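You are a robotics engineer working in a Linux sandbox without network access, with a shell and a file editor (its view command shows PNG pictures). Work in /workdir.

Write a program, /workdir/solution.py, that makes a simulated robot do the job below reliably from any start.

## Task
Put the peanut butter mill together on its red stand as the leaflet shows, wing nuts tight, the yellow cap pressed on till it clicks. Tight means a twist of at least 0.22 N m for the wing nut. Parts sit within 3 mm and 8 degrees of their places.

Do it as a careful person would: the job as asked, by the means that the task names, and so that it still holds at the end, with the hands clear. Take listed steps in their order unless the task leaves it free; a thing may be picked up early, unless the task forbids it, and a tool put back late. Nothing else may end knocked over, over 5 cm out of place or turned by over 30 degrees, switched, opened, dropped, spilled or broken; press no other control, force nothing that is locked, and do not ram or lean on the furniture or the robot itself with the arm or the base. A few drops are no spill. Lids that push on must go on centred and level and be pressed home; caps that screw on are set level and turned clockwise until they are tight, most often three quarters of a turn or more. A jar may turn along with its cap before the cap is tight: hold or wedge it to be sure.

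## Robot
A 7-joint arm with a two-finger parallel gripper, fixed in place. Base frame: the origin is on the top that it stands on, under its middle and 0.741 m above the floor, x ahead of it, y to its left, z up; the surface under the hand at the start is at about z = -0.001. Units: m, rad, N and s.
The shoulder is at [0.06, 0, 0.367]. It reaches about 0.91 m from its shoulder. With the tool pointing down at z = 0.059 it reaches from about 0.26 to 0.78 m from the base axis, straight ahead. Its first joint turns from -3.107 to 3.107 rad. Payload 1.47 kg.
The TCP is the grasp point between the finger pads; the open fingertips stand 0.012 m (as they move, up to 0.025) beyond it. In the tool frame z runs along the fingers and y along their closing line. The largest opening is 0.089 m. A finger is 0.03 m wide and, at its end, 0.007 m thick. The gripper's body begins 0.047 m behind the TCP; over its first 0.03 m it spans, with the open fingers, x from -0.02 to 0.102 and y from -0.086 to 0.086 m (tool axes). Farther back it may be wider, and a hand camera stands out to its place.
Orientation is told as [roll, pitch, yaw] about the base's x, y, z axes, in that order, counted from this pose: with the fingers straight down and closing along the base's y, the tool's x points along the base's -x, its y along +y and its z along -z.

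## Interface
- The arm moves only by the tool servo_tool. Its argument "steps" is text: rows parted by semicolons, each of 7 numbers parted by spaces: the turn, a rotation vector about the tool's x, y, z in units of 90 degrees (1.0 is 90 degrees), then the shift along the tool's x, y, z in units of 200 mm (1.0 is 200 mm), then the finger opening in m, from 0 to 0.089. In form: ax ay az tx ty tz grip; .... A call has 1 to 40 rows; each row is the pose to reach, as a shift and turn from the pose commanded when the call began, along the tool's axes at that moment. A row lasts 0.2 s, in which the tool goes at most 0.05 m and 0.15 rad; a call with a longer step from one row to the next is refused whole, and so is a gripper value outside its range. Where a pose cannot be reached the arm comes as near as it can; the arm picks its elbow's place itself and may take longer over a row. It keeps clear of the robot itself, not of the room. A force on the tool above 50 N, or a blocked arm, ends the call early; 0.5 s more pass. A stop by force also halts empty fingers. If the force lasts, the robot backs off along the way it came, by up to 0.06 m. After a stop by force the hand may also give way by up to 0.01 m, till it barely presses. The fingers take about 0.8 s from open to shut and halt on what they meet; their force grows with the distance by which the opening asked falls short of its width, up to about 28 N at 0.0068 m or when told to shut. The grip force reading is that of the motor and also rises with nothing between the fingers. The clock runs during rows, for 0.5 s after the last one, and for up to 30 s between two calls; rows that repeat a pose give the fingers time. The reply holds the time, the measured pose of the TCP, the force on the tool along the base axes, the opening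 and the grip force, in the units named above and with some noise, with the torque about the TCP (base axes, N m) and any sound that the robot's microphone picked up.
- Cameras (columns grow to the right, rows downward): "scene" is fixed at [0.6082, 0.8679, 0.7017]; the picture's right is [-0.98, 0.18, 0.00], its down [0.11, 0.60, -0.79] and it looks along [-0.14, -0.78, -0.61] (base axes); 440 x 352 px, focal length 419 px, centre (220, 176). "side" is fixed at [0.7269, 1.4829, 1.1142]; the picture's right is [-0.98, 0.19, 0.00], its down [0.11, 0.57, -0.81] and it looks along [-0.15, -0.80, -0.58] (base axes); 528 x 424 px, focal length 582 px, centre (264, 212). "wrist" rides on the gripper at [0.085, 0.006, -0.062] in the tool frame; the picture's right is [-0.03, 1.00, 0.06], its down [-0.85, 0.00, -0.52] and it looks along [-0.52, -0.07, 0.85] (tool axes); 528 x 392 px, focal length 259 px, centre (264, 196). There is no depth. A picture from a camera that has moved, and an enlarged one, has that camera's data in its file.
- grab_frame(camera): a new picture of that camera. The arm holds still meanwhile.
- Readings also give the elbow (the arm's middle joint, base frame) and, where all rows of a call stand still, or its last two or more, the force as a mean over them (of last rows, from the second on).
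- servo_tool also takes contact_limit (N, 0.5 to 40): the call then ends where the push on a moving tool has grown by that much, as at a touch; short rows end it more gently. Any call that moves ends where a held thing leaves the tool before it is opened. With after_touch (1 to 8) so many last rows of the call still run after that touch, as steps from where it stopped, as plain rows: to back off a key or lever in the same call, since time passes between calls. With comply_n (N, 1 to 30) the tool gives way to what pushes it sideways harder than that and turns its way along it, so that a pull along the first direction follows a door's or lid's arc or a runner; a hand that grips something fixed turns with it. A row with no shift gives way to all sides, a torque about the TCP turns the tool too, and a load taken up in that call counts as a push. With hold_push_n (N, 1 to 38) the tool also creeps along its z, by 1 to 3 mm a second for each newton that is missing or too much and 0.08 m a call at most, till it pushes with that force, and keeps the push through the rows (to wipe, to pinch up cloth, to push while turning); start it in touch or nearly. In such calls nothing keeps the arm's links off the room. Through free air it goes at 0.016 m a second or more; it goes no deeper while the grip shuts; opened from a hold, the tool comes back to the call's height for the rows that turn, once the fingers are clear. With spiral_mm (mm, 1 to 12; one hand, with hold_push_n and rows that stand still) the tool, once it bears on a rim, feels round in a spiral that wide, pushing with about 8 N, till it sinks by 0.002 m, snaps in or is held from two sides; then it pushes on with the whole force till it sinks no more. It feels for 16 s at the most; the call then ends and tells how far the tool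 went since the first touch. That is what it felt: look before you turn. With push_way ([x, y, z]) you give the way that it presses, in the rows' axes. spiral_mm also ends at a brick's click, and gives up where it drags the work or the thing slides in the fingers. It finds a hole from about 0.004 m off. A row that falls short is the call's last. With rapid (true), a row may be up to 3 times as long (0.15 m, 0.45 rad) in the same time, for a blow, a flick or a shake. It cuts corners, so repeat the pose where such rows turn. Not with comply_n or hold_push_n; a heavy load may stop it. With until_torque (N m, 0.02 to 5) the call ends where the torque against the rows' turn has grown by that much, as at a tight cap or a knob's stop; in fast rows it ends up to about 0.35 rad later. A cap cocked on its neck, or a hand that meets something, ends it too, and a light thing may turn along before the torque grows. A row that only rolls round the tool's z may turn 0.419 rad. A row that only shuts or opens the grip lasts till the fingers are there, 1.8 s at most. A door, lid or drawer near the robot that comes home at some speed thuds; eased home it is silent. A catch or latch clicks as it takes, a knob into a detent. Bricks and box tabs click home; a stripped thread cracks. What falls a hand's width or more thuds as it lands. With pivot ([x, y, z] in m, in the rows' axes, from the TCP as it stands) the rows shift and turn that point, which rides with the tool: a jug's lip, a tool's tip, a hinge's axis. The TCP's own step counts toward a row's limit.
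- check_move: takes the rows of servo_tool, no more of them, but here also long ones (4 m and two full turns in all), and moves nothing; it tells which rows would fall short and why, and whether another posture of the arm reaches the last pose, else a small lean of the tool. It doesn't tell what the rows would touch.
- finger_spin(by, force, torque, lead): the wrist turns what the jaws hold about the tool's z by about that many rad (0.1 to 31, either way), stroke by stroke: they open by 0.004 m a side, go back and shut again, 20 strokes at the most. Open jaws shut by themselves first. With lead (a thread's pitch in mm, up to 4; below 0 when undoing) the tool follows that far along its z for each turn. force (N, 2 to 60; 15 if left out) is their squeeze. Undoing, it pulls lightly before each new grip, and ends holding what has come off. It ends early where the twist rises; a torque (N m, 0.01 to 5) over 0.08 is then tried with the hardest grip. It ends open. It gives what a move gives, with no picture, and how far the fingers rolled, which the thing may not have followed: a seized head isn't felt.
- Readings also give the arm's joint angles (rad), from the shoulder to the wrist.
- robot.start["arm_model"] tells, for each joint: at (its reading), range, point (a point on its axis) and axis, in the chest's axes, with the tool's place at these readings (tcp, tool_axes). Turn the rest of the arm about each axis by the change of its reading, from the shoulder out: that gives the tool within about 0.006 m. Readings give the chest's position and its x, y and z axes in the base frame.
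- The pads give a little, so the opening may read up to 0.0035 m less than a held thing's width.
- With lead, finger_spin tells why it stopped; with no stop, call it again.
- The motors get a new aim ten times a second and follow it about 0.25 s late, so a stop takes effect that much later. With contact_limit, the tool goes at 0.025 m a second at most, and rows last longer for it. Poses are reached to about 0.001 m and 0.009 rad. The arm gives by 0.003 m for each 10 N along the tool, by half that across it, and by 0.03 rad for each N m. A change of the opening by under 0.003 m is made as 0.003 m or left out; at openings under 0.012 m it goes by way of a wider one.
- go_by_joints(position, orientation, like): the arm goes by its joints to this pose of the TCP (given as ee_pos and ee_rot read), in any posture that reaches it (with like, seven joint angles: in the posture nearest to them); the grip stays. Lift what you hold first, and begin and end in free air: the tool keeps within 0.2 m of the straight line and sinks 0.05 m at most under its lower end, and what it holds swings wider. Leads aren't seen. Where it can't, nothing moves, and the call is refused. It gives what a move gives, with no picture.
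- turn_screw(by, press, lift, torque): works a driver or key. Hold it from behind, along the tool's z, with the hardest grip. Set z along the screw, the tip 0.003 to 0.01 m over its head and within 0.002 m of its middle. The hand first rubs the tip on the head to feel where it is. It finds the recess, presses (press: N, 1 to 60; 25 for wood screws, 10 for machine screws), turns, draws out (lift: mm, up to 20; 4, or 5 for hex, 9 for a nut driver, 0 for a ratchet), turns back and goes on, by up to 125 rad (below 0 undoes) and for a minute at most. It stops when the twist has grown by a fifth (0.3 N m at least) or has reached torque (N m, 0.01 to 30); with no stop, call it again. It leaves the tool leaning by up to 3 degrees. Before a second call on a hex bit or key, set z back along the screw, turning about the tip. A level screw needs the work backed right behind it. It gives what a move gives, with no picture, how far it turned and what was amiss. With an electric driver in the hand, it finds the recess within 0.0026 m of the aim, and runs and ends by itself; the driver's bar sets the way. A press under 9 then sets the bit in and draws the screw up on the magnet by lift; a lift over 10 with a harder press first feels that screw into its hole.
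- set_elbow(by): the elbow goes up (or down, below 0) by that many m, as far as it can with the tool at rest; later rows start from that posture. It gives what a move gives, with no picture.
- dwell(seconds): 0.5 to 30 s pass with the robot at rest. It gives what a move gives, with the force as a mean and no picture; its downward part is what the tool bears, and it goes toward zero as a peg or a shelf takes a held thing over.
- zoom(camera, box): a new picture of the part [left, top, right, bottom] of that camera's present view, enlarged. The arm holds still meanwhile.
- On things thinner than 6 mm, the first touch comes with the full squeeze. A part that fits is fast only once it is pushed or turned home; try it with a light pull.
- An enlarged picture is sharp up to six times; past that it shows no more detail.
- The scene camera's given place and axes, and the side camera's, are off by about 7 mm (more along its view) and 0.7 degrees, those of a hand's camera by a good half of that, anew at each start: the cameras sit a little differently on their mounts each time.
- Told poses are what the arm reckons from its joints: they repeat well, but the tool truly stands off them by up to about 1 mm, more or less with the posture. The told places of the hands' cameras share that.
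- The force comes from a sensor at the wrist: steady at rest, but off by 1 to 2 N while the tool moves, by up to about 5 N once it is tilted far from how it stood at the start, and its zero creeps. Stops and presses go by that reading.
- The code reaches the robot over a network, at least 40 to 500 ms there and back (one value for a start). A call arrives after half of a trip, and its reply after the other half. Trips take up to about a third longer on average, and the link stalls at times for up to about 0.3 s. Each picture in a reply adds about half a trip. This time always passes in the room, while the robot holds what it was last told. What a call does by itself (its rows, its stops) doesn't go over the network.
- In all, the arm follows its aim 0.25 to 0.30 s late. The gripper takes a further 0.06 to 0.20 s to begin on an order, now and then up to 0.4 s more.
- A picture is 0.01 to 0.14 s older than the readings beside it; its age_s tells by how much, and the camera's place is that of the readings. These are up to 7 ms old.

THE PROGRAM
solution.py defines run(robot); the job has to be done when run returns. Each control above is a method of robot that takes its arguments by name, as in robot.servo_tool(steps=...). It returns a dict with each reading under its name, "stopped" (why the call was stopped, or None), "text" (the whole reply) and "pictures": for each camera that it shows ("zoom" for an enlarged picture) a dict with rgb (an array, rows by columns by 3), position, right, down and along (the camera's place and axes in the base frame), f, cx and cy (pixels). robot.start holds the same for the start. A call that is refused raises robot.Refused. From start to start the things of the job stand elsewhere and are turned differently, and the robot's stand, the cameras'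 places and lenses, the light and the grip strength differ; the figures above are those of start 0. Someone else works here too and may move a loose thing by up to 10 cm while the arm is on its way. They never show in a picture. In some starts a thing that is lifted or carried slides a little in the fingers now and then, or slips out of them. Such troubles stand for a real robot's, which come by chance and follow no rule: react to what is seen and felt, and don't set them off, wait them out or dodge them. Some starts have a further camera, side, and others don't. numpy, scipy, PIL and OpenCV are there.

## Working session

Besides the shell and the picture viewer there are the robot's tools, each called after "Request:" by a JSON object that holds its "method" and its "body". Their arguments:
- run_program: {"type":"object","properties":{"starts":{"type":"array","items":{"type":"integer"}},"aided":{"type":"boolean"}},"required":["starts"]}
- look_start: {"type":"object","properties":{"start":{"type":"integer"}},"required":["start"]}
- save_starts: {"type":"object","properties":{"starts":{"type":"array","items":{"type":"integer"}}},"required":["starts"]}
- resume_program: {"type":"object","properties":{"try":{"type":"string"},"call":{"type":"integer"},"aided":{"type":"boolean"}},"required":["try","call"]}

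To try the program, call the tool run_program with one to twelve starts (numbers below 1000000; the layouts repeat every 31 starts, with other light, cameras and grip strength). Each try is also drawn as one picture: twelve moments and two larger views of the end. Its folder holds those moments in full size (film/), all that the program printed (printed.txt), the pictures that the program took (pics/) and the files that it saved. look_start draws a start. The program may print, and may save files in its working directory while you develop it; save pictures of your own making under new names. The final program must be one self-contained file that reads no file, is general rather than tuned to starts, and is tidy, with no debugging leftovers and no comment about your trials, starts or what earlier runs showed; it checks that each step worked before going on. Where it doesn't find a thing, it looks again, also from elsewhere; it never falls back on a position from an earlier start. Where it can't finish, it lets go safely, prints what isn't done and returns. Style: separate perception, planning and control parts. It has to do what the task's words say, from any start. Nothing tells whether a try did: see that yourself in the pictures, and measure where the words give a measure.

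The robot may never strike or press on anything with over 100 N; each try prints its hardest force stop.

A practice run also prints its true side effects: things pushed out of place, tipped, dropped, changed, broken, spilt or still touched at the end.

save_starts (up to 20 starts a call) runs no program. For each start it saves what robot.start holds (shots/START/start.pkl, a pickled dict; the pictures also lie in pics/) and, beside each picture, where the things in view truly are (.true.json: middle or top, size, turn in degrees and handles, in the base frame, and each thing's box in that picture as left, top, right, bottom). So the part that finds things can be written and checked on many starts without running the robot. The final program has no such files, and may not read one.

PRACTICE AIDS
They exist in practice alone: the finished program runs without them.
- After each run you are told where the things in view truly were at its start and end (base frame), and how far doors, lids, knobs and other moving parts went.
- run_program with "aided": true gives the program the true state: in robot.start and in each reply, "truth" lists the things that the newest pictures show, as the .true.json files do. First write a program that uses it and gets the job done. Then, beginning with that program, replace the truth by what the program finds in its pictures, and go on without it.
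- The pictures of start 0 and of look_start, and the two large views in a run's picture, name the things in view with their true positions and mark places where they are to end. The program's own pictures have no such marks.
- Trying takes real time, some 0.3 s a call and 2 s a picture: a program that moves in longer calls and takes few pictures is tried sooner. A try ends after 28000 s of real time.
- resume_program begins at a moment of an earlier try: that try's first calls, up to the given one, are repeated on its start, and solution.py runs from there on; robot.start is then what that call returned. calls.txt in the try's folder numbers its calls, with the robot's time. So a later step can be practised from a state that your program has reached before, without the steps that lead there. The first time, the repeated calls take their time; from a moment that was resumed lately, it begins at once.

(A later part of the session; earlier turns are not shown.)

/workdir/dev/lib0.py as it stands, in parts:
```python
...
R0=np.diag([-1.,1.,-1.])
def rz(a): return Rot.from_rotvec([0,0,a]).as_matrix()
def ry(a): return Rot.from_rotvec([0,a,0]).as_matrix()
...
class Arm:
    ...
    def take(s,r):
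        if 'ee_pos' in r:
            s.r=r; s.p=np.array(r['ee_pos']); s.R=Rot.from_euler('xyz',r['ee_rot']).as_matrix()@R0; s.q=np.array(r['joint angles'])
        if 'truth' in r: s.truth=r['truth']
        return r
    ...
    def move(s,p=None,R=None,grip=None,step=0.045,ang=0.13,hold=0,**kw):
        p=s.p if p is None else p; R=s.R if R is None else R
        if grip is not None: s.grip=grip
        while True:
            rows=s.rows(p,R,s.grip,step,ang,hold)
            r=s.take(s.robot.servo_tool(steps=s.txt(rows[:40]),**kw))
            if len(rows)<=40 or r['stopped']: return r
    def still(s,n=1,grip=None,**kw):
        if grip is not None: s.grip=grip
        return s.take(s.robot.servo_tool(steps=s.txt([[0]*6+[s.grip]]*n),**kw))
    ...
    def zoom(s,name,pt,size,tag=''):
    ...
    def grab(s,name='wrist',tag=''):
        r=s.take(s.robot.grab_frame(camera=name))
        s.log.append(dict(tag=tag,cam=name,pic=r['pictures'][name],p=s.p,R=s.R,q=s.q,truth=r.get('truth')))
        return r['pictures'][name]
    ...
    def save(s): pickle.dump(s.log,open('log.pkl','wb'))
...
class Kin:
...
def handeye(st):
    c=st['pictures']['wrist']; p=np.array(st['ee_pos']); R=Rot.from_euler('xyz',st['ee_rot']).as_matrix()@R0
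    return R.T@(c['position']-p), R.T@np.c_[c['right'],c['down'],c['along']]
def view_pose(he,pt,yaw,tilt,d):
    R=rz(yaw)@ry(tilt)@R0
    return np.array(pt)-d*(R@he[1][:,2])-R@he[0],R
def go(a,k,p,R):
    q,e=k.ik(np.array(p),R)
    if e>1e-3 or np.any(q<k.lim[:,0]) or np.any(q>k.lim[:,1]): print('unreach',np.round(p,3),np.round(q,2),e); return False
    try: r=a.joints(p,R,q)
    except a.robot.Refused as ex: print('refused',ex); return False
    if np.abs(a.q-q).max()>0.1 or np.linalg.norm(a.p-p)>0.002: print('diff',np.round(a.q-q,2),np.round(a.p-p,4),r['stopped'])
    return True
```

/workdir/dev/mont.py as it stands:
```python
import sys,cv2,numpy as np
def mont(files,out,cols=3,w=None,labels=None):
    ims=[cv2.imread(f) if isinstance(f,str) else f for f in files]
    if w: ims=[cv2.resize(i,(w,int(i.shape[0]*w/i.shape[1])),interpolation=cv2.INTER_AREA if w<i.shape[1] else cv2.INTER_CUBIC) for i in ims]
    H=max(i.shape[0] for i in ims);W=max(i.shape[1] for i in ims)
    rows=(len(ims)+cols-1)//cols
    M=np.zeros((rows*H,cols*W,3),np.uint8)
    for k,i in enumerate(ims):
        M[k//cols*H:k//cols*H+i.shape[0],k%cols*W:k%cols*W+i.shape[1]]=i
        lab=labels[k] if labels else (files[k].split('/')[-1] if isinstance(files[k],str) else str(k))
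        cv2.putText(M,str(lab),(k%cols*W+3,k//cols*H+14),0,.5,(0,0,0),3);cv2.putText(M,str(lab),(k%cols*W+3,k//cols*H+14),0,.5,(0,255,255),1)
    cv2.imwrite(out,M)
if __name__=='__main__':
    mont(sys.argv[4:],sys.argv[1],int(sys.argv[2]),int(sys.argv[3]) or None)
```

View /workdir/v/a.png

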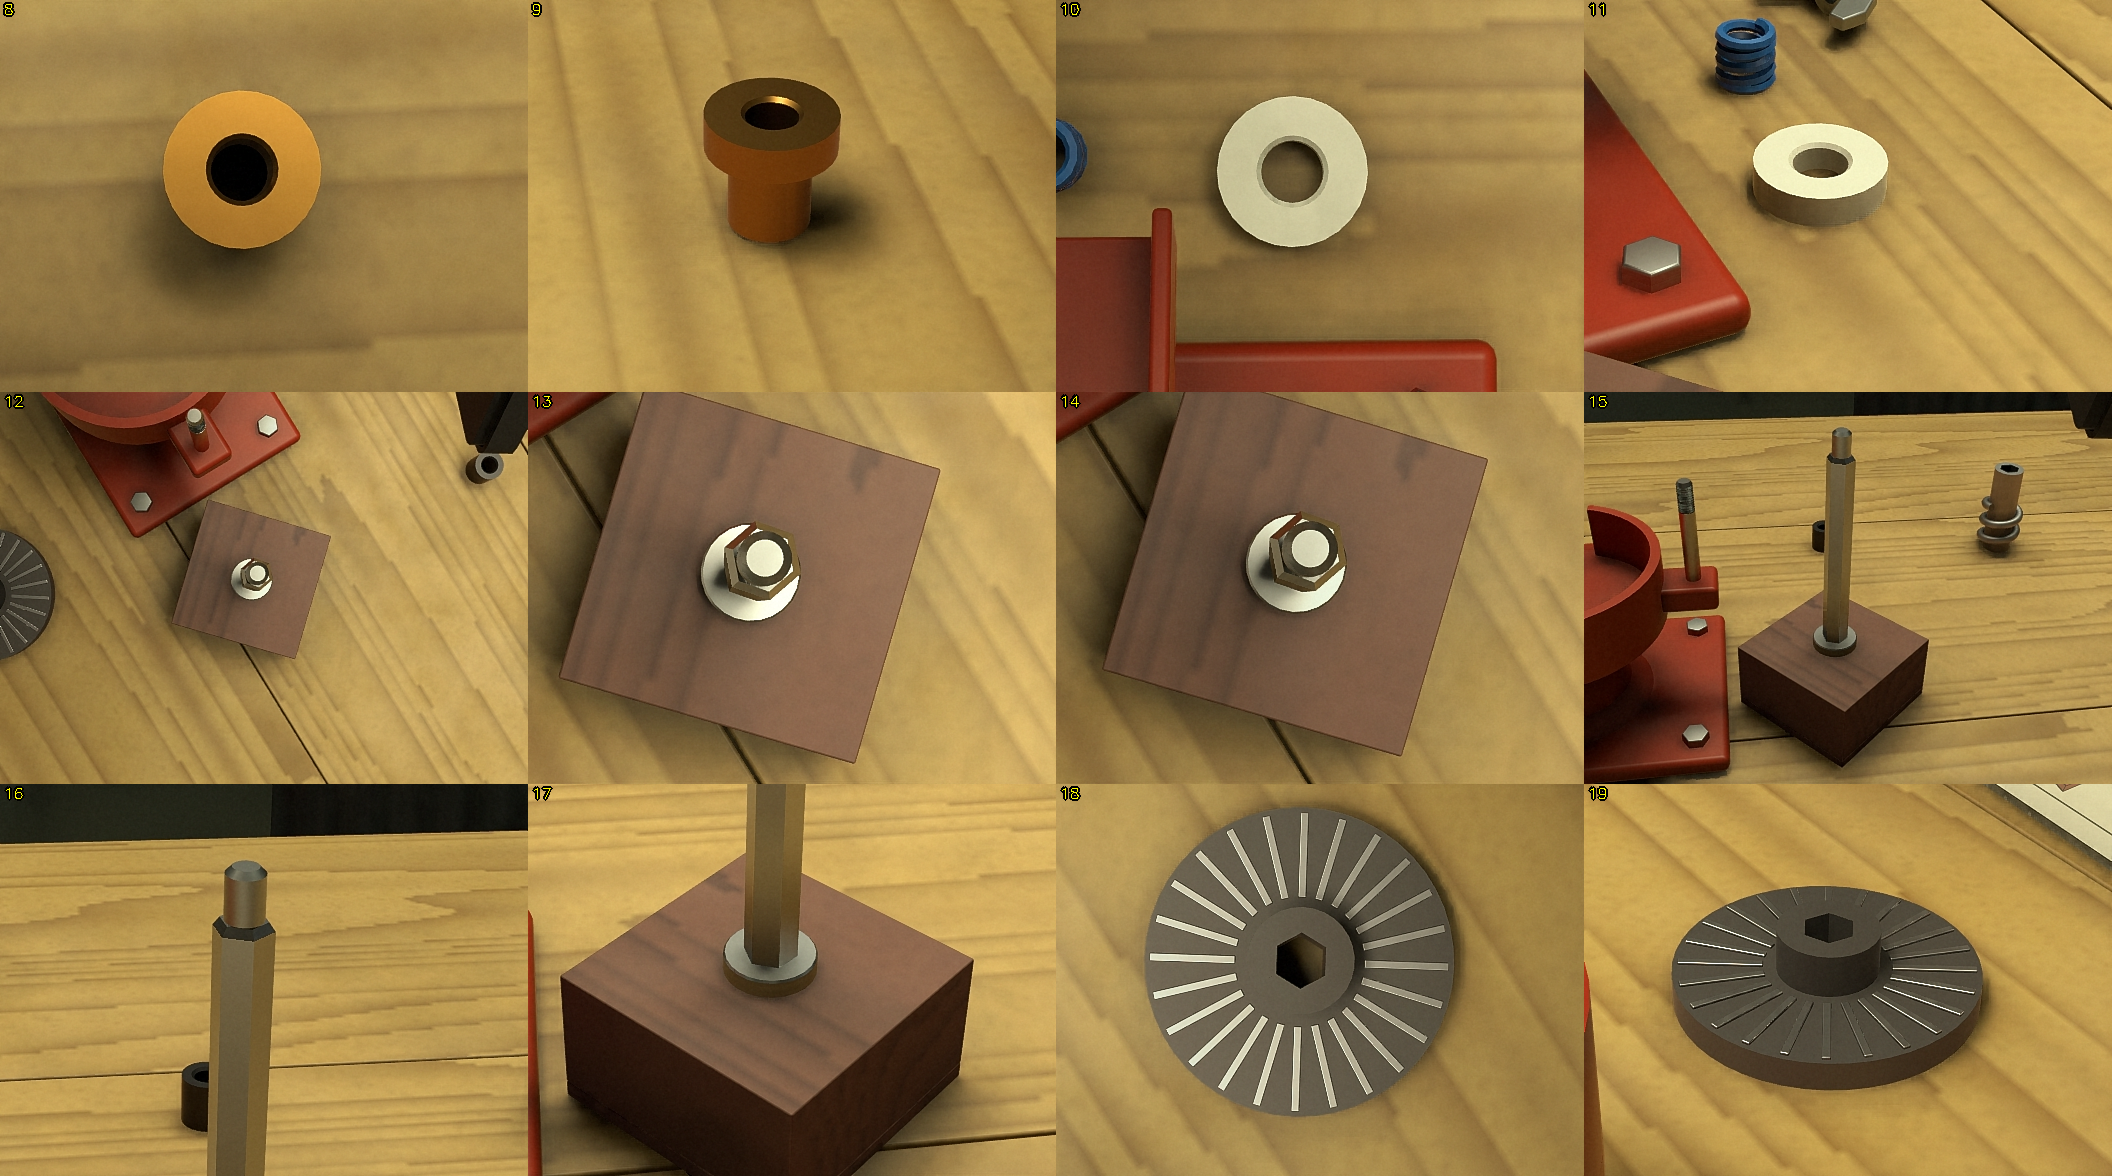

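View /workdir/v/b.png

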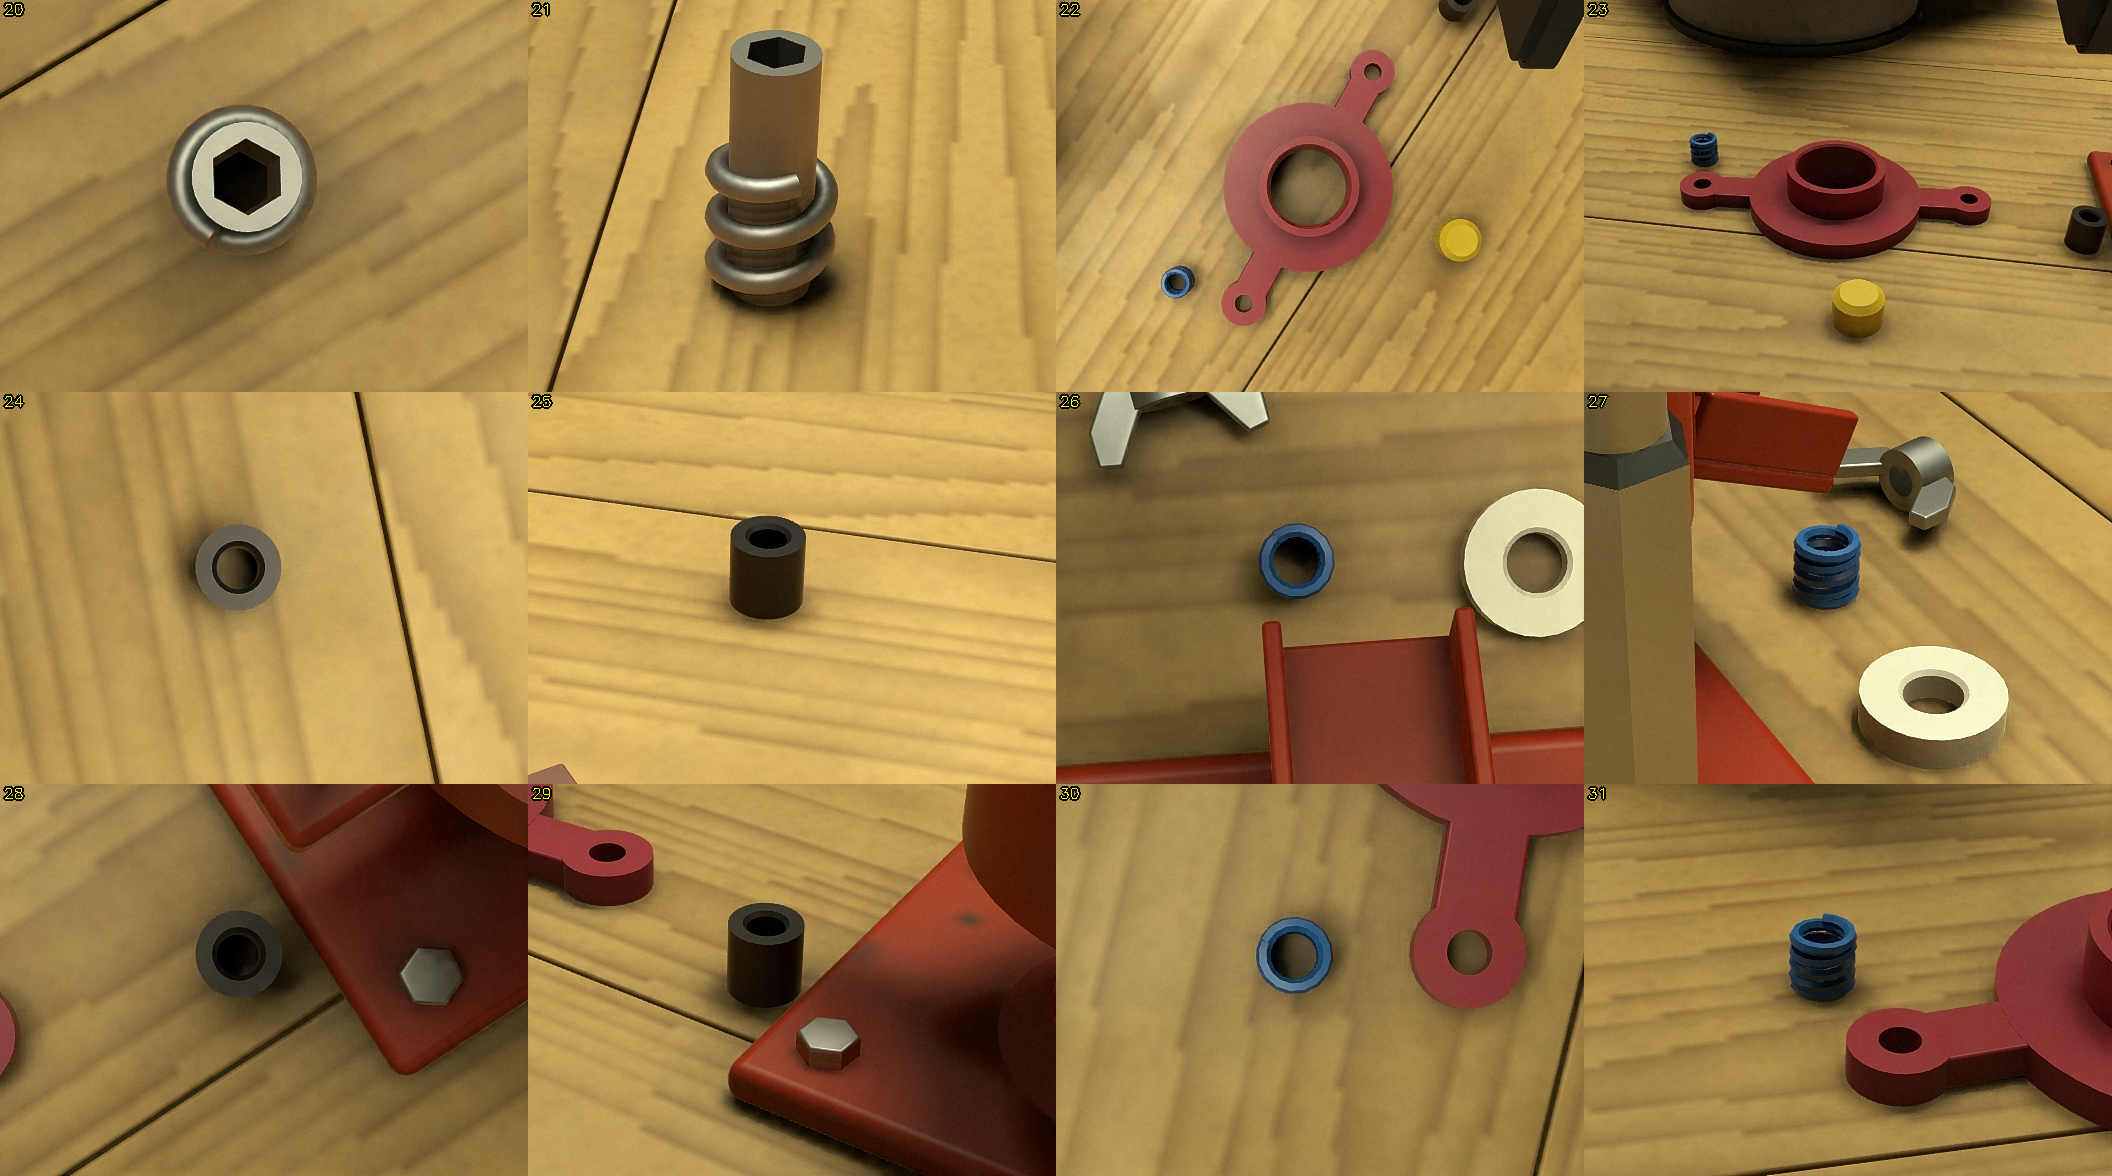

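View /workdir/v/c.png

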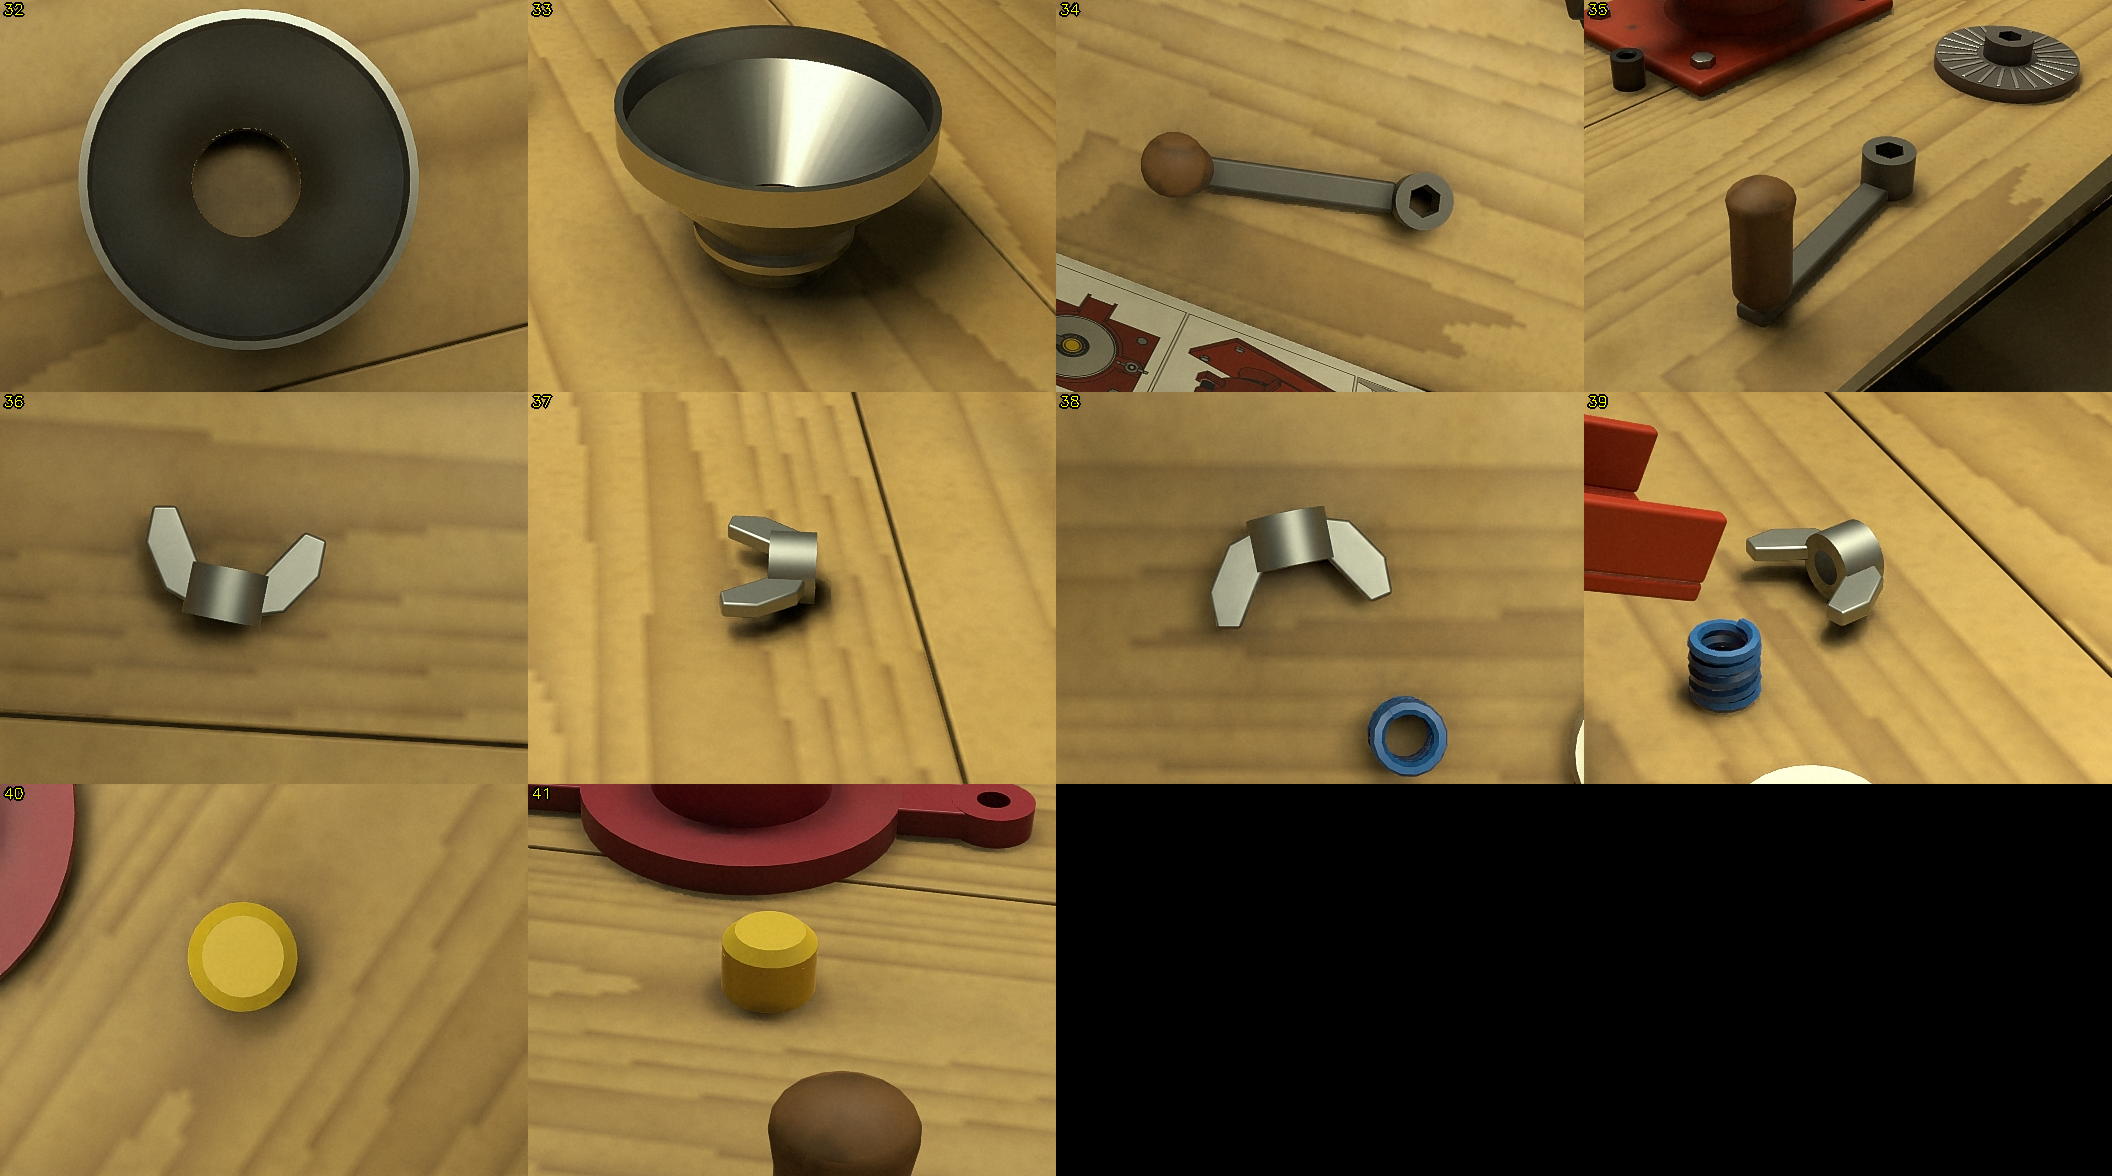

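```bash
cd /workdir; cat > dev/cal.py <<'E'
exec(open('dev/lib0.py').read())
import sys
from scipy.optimize import least_squares
np.set_printoptions(precision=4,suppress=True,linewidth=200)
L=[l for l in pickle.load(open(sys.argv[1]+'/log.pkl','rb')) if l['tag']=='cal']
for l in L:
    c=l['pic']; print(l['R'].T@(c['position']-l['p']), Rot.from_matrix(l['R'].T@np.c_[c['right'],c['down'],c['along']]).as_rotvec(),c['f'])
def cam(l,x):
    c=l['pic']; A=np.c_[c['right'],c['down'],c['along']]
    return c['position']+A@x[:3], A@Rot.from_rotvec(x[3:6]).as_matrix(), c['f']*(1+x[7]), np.array([c['cx'],c['cy']])-0.5
def proj(l,x,P):
    o,A,f,cc=cam(l,x); d=(P-o)@A; return d[...,:2]/d[...,2:]*f+cc
def back(l,x,uv):
    o,A,f,cc=cam(l,x); n=(uv-cc)/f; n=n*(1+x[8]*(n**2).sum(1))[:,None]; d=np.c_[n,np.ones(len(n))]@A.T
    N=np.array([x[9],x[10],1]); t=((np.array([.45,.1,x[6]])-o)@N)/(d@N); return o+t[:,None]*d
x=np.zeros(11)
res=0.0015
gx,gy=np.meshgrid(np.arange(0.15,0.85,res),np.arange(-0.25,0.5,res))
for it in range(3):
    G=np.dstack([gx,gy,gx*0+x[6]]); O=[]
    for l in L:
        uv=proj(l,x,G).astype(np.float32); g=cv2.cvtColor(l['pic']['rgb'],cv2.COLOR_RGB2GRAY).astype(np.float32)
        o=cv2.remap(g,uv[...,0],uv[...,1],cv2.INTER_CUBIC,borderValue=0); o=np.log(np.maximum(o,1)+10); O.append((cv2.GaussianBlur(o,(0,0),0.8)-cv2.GaussianBlur(o,(0,0),4),o>4))
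    M=[]; h=20; S=12 if it==0 else 3
    for i in range(len(L)):
        for j in range(i):
            A=[];B=[]
            for v in range(40,gx.shape[0]-40,25):
                for u in range(40,gx.shape[1]-40,25):
                    if not(O[i][1][v-h:v+h+1,u-h:u+h+1].all() and O[j][1][v-h:v+h+1,u-h:u+h+1].all()): continue
                    r=cv2.matchTemplate(O[j][0][v-h-S:v+h+S+1,u-h-S:u+h+S+1],O[i][0][v-h:v+h+1,u-h:u+h+1],cv2.TM_CCOEFF_NORMED)
                    _,m,_,(a,b)=cv2.minMaxLoc(r)
                    if m<0.8 or min(a,b)<1 or max(a,b)>2*S-1: continue
                    w=r[b-1:b+2,a-1:a+2]; g=np.array([w[1,2]-w[1,0],w[2,1]-w[0,1]])/2
                    H=np.array([[w[1,2]+w[1,0]-2*m,(w[2,2]+w[0,0]-w[0,2]-w[2,0])/4],[0,w[2,1]+w[0,1]-2*m]]);H[1,0]=H[0,1]
                    e,V=np.linalg.eigh(-H)
                    if e[0]<0.01: continue
                    d=np.array([a-S,b-S])-np.linalg.solve(H,g)
                    A.append(np.r_[G[v,u],(V*np.sqrt(e/0.25)).T.ravel()]);B.append(G[v,u]+np.r_[d*res,0])
            if A: A=np.array(A); M.append((i,j,proj(L[i],x,A[:,:3]),proj(L[j],x,np.array(B)),A[:,3:].reshape(-1,2,2)))
    def f(y,idx):
        z=np.zeros(11); z[idx]=y
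        return np.concatenate([np.einsum('nij,nj->ni',W,(back(L[i],z,a)-back(L[j],z,b))[:,:2]).ravel() for i,j,a,b,W in M])*1000
    for idx in ([0,1,2,3,4,5,6,7,8,9,10],[0,1,2,3,4,5,6,7],[0,1,2,3,4,5,6]):
        s=least_squares(f,x[idx],args=(idx,),loss='cauchy',f_scale=0.3,x_scale=1e-3)
        print(len(s.fun),np.median(np.abs(s.fun)).round(3),s.x)
        if len(idx)==11: best=s.x
    x=best
    if it==2:
        for i,j,a,b,W in M: print(i,j,len(a),np.median(back(L[i],x,a)-back(L[j],x,b),axis=0)[:2]*1000,end=' | ')
E
python3 dev/cal.py runs/005_start9
```

```text
[ 0.0867 -0.0039 -0.0687] [-0.398  -0.4564  1.5207] 260.5
[ 0.0868 -0.0036 -0.0678] [-0.4027 -0.4556  1.521 ] 260.5
[ 0.0864 -0.0037 -0.0685] [-0.3997 -0.4562  1.5211] 260.5
[ 0.0869 -0.0041 -0.0685] [-0.3992 -0.456   1.5211] 260.5
[ 0.0863 -0.0037 -0.0685] [-0.4002 -0.4572  1.5215] 260.5
[ 0.0866 -0.004  -0.0685] [-0.4009 -0.4572  1.521 ] 260.5
[ 0.0868 -0.0038 -0.0683] [-0.4004 -0.4563  1.522 ] 260.5
[ 0.0865 -0.0039 -0.0683] [-0.3986 -0.4575  1.5219] 260.5
2938 0.269 [-0.0032 -0.0024 -0.0104  0.0073 -0.0035 -0.0053 -0.0089  0.0015  0.0017 -0.0006  0.0002]
2938 0.271 [-0.0031 -0.0023 -0.009   0.0074 -0.0036 -0.0049 -0.0088  0.0014]
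2938 0.271 [-0.0031 -0.0022 -0.0072  0.0077 -0.0036 -0.0049 -0.0088]
3274 0.115 [-0.0032 -0.0024 -0.0176  0.0074 -0.0036 -0.0053 -0.0091  0.002   0.0008 -0.0005 -0.0001]
3274 0.113 [-0.0032 -0.0023 -0.0154  0.0075 -0.0037 -0.005  -0.009   0.0016]
3274 0.116 [-0.0031 -0.0022 -0.0133  0.0078 -0.0036 -0.005  -0.0089]
3246 0.109 [-0.0032 -0.0024 -0.0199  0.0074 -0.0035 -0.0054 -0.0091  0.0028 -0.001  -0.0006 -0.0002]
3246 0.106 [-0.0032 -0.0023 -0.0162  0.0075 -0.0036 -0.005  -0.009   0.0017]
3246 0.111 [-0.0032 -0.0022 -0.0141  0.0078 -0.0036 -0.0051 -0.009 ]
1 0 51 [-0.2348  0.1641] | 2 0 48 [-0.025  -0.0221] | 2 1 54 [ 0.3508 -0.1067] | 3 0 46 [-0.2493  0.186 ] | 3 1 49 [0.0442 0.0049] | 3 2 47 [-0.1751  0.1787] | 4 0 72 [-0.1439  0.2345] | 4 1 65 [0.1724 0.0462] | 4 2 64 [-0.1453  0.2136] | 4 3 56 [ 0.0782 -0.0343] | 5 0 50 [-0.1929  0.1023] | 5 1 68 [ 0.1068 -0.0929] | 5 2 56 [-0.1837  0.0442] | 5 3 49 [ 0.0432 -0.1133] | 5 4 84 [-0.0274 -0.1025] | 6 0 68 [-0.1375  0.2394] | 6 1 64 [0.2273 0.0296] | 6 2 60 [-0.1111  0.1817] | 6 3 68 [ 0.1185 -0.0124] | 6 4 93 [ 0.0167 -0.0111] | 6 5 85 [0.0596 0.0877] | 7 0 32 [-0.0272  0.1676] | 7 1 65 [0.3014 0.0229] | 7 2 41 [-0.126   0.1315] | 7 3 40 [ 0.2567 -0.0402] | 7 4 44 [ 0.0081 -0.0777] | 7 5 51 [0.1682 0.1294] | 7 6 53 [ 0.0234 -0.0449] | 
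```

```bash
cd /workdir; cat > dev/e3.py <<'E'
def run(robot):
    a=Arm(robot); k=Kin(robot.start); he=handeye(robot.start); T=list(a.truth)
    c=robot.start['pictures']['wrist']; d=c['along']+c['right']*(305-264)/c['f']+c['down']*(97-196)/c['f']; S=c['position']+d*(0.05-c['position'][2])/d[2]; print(S)
    a.move(a.p+[0,0,0.08],grip=0.0)
    for az in (-1.6,-0.8,0,0.8,1.6):
        if go(a,k,*view_pose(he,[0.06+0.45*np.cos(az),0.45*np.sin(az),0],az+np.pi,0.53,0.6)): a.take(robot.dwell(seconds=0.5)); a.grab(tag='cal')
    for yaw,tilt in ((np.pi,0),(np.pi/2,0),(0.5,0),(-np.pi/2,0)):
        if go(a,k,[0.45,0.1,0.35],rz(yaw)@R0): a.take(robot.dwell(seconds=0.5)); a.grab(tag='cal')
    a.still(1,0.089)
    for yaw,tilt,d in ((np.pi,0.53,0.36),(np.pi-0.7,0,0.33),(np.pi/2-0.7,0,0.33),(-0.7,-0.35,0.36),(-np.pi/2-0.7,0,0.33)):
        if go(a,k,*view_pose(he,S+[0,0,0.02],yaw,tilt,d)): a.take(robot.dwell(seconds=0.5)); a.zoom('wrist',S+[0,0,0.02],0.2,'stand')
    go(a,k,[0.45,0.1,0.35],rz(np.pi)@R0)
    for P,yaw,tilt in (([0.3,0.4,0.3],np.pi+0.5,0),([0.3,0.4,0.1],np.pi+0.5,0),([0.3,0.4,0.1],np.pi+2,0),([0.4,0.4,0.12],np.pi+2,0.7),([0.45,0.1,0.35],np.pi,0)):
        r=a.move(P,rz(yaw)@ry(tilt)@R0); print(np.round(a.p-P,4),r['ee_rot'],a.q)
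        r=a.take(robot.dwell(seconds=0.5)); print(np.round(a.p-P,4),r['ee_rot'])
        r=a.take(robot.dwell(seconds=0.5)); print(np.round(a.p-P,4),r['ee_rot'])
        r=a.move(P,rz(yaw)@ry(tilt)@R0,hold=2); print(np.round(a.p-P,4),r['ee_rot'])
    a.save()
E
cat dev/lib0.py dev/e3.py > solution.py; python3 - <<'E'
import sys,pickle,numpy as np; sys.path.insert(0,'dev')
from mont import mont
mont([f'shots/{s}/pics/000_wrist.png' for s in range(12,40)],'v/b.png',6,350,list(range(12,40)))
E
```

```text
(no output)
```

Request:
{"method": "run_program", "body": {"starts": [9], "aided": true}}

```text
start 9: the program ran to its end; ended at 93 s after 65 calls; force stops 0; side effects: none; picture: runs/006_start9/film.png
truly, at the start (base frame, m): brass bush middle [0.785, 0.225, 0.007], turned -173.0 degrees; white thrust ring middle [0.38, 0.114, -0.004], turned 83.0 degrees; mill spindle middle [0.532, 0.109, 0.076], turned -65.0 degrees; toothed grinding plate middle [0.581, -0.05, 0.002], turned 41.0 degrees; feed worm middle [0.528, 0.324, 0.024], turned 76.0 degrees; red upper plate middle [0.267, -0.154, 0.004], turned -130.0 degrees; black spacer middle [0.426, 0.236, 0.001], turned 16.0 degrees; blue spring middle [0.341, 0.079, 0.0], turned -80.0 degrees; black spacer middle [0.367, -0.07, 0.001], turned -119.0 degrees; blue spring middle [0.188, -0.191, 0.0], turned -128.0 degrees; steel hopper middle [0.751, 0.076, 0.021], turned -18.0 degrees; mill crank middle [0.469, -0.213, 0.022], turned -124.0 degrees; wing nut middle [0.681, 0.273, 0.0], turned -142.0 degrees; wing nut middle [0.298, 0.087, 0.0], turned 57.0 degrees; yellow end cap middle [0.341, -0.198, 0.0], turned -56.0 degrees; spindle block middle [0.532, 0.109, 0.012], turned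 178.0 degrees
truly, at the end (base frame, m): brass bush middle [0.785, 0.225, 0.007], turned -173.0 degrees; white thrust ring middle [0.38, 0.114, -0.004], turned 83.0 degrees; mill spindle middle [0.532, 0.109, 0.076], turned -65.0 degrees; toothed grinding plate middle [0.581, -0.05, 0.002], turned 41.0 degrees; feed worm middle [0.528, 0.324, 0.024], turned 76.0 degrees; red upper plate middle [0.267, -0.154, 0.004], turned -130.0 degrees; black spacer middle [0.426, 0.236, 0.001], turned 16.0 degrees; blue spring middle [0.341, 0.079, 0.0], turned -80.0 degrees; black spacer middle [0.367, -0.07, 0.001], turned -119.0 degrees; blue spring middle [0.188, -0.191, 0.0], turned -128.0 degrees; steel hopper middle [0.751, 0.076, 0.021], turned -18.0 degrees; mill crank middle [0.469, -0.213, 0.022], turned -124.0 degrees; wing nut middle [0.681, 0.273, 0.0], turned -142.0 degrees; wing nut middle [0.298, 0.087, 0.0], turned 57.0 degrees; yellow end cap middle [0.341, -0.198, 0.0], turned -56.0 degrees; spindle block middle [0.532, 0.109, 0.012], turned 178.0 degrees
[0.42781423 0.0194079  0.05      ]
[ 0.0015 -0.0008 -0.0002] [0.0, -0.002, -2.646] [ 0.539  0.021  0.489  2.1   -0.01   1.026  0.539]
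[ 0.0013 -0.0008 -0.0002] [0.0, -0.002, -2.646]
[ 0.0013 -0.0008 -0.0002] [0.0, -0.002, -2.646]
[-0.0011  0.0002  0.    ] [0.0, -0.002, -2.637]
[0.0008 0.0014 0.0007] [-0.002, 0.0, -2.639] [ 0.682  0.435  0.33   2.244 -0.283  0.501  0.731]
[0.0005 0.0011 0.0009] [-0.002, 0.0, -2.639]
[0.0005 0.0011 0.0008] [-0.002, 0.0, -2.639]
[ 0.0003 -0.0002 -0.0003] [0.002, 0.009, -2.647]
[ 0.0002 -0.0003 -0.0003] [-0.002, 0.002, -1.143] [ 0.394  0.504  0.607  2.229 -0.546  0.555 -0.581]
[ 0.0003 -0.0004 -0.0003] [-0.002, 0.002, -1.145]
[ 0.0003 -0.0004 -0.0003] [-0.002, 0.002, -1.145]
[-0.0005 -0.0004  0.0005] [-0.002, 0.002, -1.136]
[0.0009 0.0008 0.0001] [0.003, 0.695, -1.142] [-0.38   0.983  1.04   2.176 -0.302  0.363 -1.325]
[ 0.0004  0.0009 -0.0002] [0.003, 0.693, -1.142]
[ 0.0004  0.0009 -0.0002] [0.003, 0.693, -1.142]
[ 0.0001 -0.0005 -0.0005] [-0.003, 0.705, -1.145]
[0.0006 0.0007 0.0014] [0.0, 0.0, 3.14] [-2.011  0.347  2.356  2.211 -0.262  1.192  0.476]
[0.0007 0.0008 0.001 ] [0.002, -0.002, -3.14]
[0.0006 0.0008 0.001 ] [0.002, -0.002, -3.14]
[ 0.0005  0.0001 -0.0001] [0.0, -0.002, -3.14]
```

```bash
cd /workdir; R=$(ls -d runs/* | tail -1); echo $R; python3 - <<E
import sys,pickle; sys.path.insert(0,'dev')
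from mont import mont
L=pickle.load(open('$R/log.pkl','rb'))
Z=[(i,l) for i,l in enumerate(L) if l['tag']!='cal' or i<5]
mont([l['pic']['rgb'][::-1,::-1,::-1].copy() for i,l in Z],f'v/a.png',4,None,[i for i,l in Z])
E
python3 dev/cal.py $R | tail -22
```

```text
runs/006_start9
[ 0.0866 -0.0035 -0.0682] [-0.4001 -0.4572  1.5218] 260.5
[ 0.0869 -0.0041 -0.0684] [-0.3997 -0.4575  1.5196] 260.5
[ 0.0866 -0.0037 -0.0685] [-0.3997 -0.4568  1.5209] 260.5
[ 0.0865 -0.004  -0.0686] [-0.3996 -0.4553  1.5231] 260.5
[ 0.0868 -0.004  -0.0686] [-0.4001 -0.4564  1.5205] 260.5
[ 0.0869 -0.0039 -0.0683] [-0.4004 -0.458   1.5203] 260.5
[ 0.0867 -0.0041 -0.0684] [-0.401  -0.4567  1.5217] 260.5
[ 0.0866 -0.0041 -0.0685] [-0.4004 -0.4555  1.522 ] 260.5
[ 0.0867 -0.0038 -0.0683] [-0.3989 -0.4561  1.5206] 260.5
2310 0.191 [-0.0032 -0.0017 -0.0008  0.0083 -0.0034 -0.0028 -0.0082 -0.0015 -0.0005  0.0002 -0.0003]
2310 0.192 [-0.0032 -0.0016 -0.0007  0.0085 -0.0034 -0.0028 -0.008  -0.0016]
2310 0.201 [-0.0032 -0.0019 -0.0014  0.008  -0.0035 -0.0029 -0.0083]
2342 0.082 [-0.0032 -0.0017 -0.0008  0.0083 -0.0034 -0.0028 -0.0082 -0.0015 -0.0004  0.0002 -0.0002]
2342 0.083 [-0.0032 -0.0016 -0.0007  0.0085 -0.0035 -0.0028 -0.0081 -0.0016]
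2342 0.089 [-0.0031 -0.0019 -0.0014  0.0081 -0.0035 -0.0028 -0.0083]
2344 0.081 [-0.0032 -0.0017 -0.0007  0.0083 -0.0034 -0.0028 -0.0082 -0.0015 -0.0004  0.0002 -0.0002]
2344 0.082 [-0.0032 -0.0016 -0.0007  0.0085 -0.0035 -0.0028 -0.0081 -0.0016]
2344 0.088 [-0.0031 -0.0019 -0.0014  0.0081 -0.0035 -0.0028 -0.0084]
1 0 13 [-0.0663  0.2635] | 2 0 9 [ 0.1524 -0.0452] | 2 1 43 [-0.0129 -0.3536] | 3 0 3 [-0.1805  0.373 ] | 3 1 31 [-0.1556 -0.2197] | 3 2 88 [-0.1317  0.0956] | 4 1 9 [-0.317  -0.1979] | 4 2 50 [0.0198 0.0228] | 4 3 43 [ 0.1278 -0.064 ] | 5 0 6 [0.0628 0.0845] | 5 1 26 [-0.0909 -0.2263] | 5 2 62 [-0.0366  0.091 ] | 5 3 39 [ 0.1188 -0.0357] | 5 4 45 [-0.0336  0.0875] | 6 1 28 [ 0.0198 -0.2849] | 6 2 87 [-0.0178 -0.0116] | 6 3 64 [ 0.0622 -0.0401] | 6 4 34 [ 0.0027 -0.0778] | 6 5 42 [ 0.0114 -0.1517] | 7 0 3 [ 0.0844 -1.5537] | 7 1 27 [-0.0701 -0.2391] | 7 2 69 [-0.0573  0.081 ] | 7 3 65 [0.0438 0.0117] | 7 4 37 [-0.0539  0.0648] | 7 5 38 [ 0.0019 -0.0184] | 7 6 44 [-0.0402  0.0688] | 8 0 3 [0.0807 0.2432] | 8 1 25 [ 0.0308 -0.2172] | 8 2 31 [-0.0394  0.0331] | 8 3 34 [0.236  0.0206] | 8 4 9 [ 0.1604 -0.0299] | 8 5 23 [ 0.1044 -0.0823] | 8 6 20 [0.0358 0.0102] | 8 7 22 [ 0.0764 -0.0951] | 
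```

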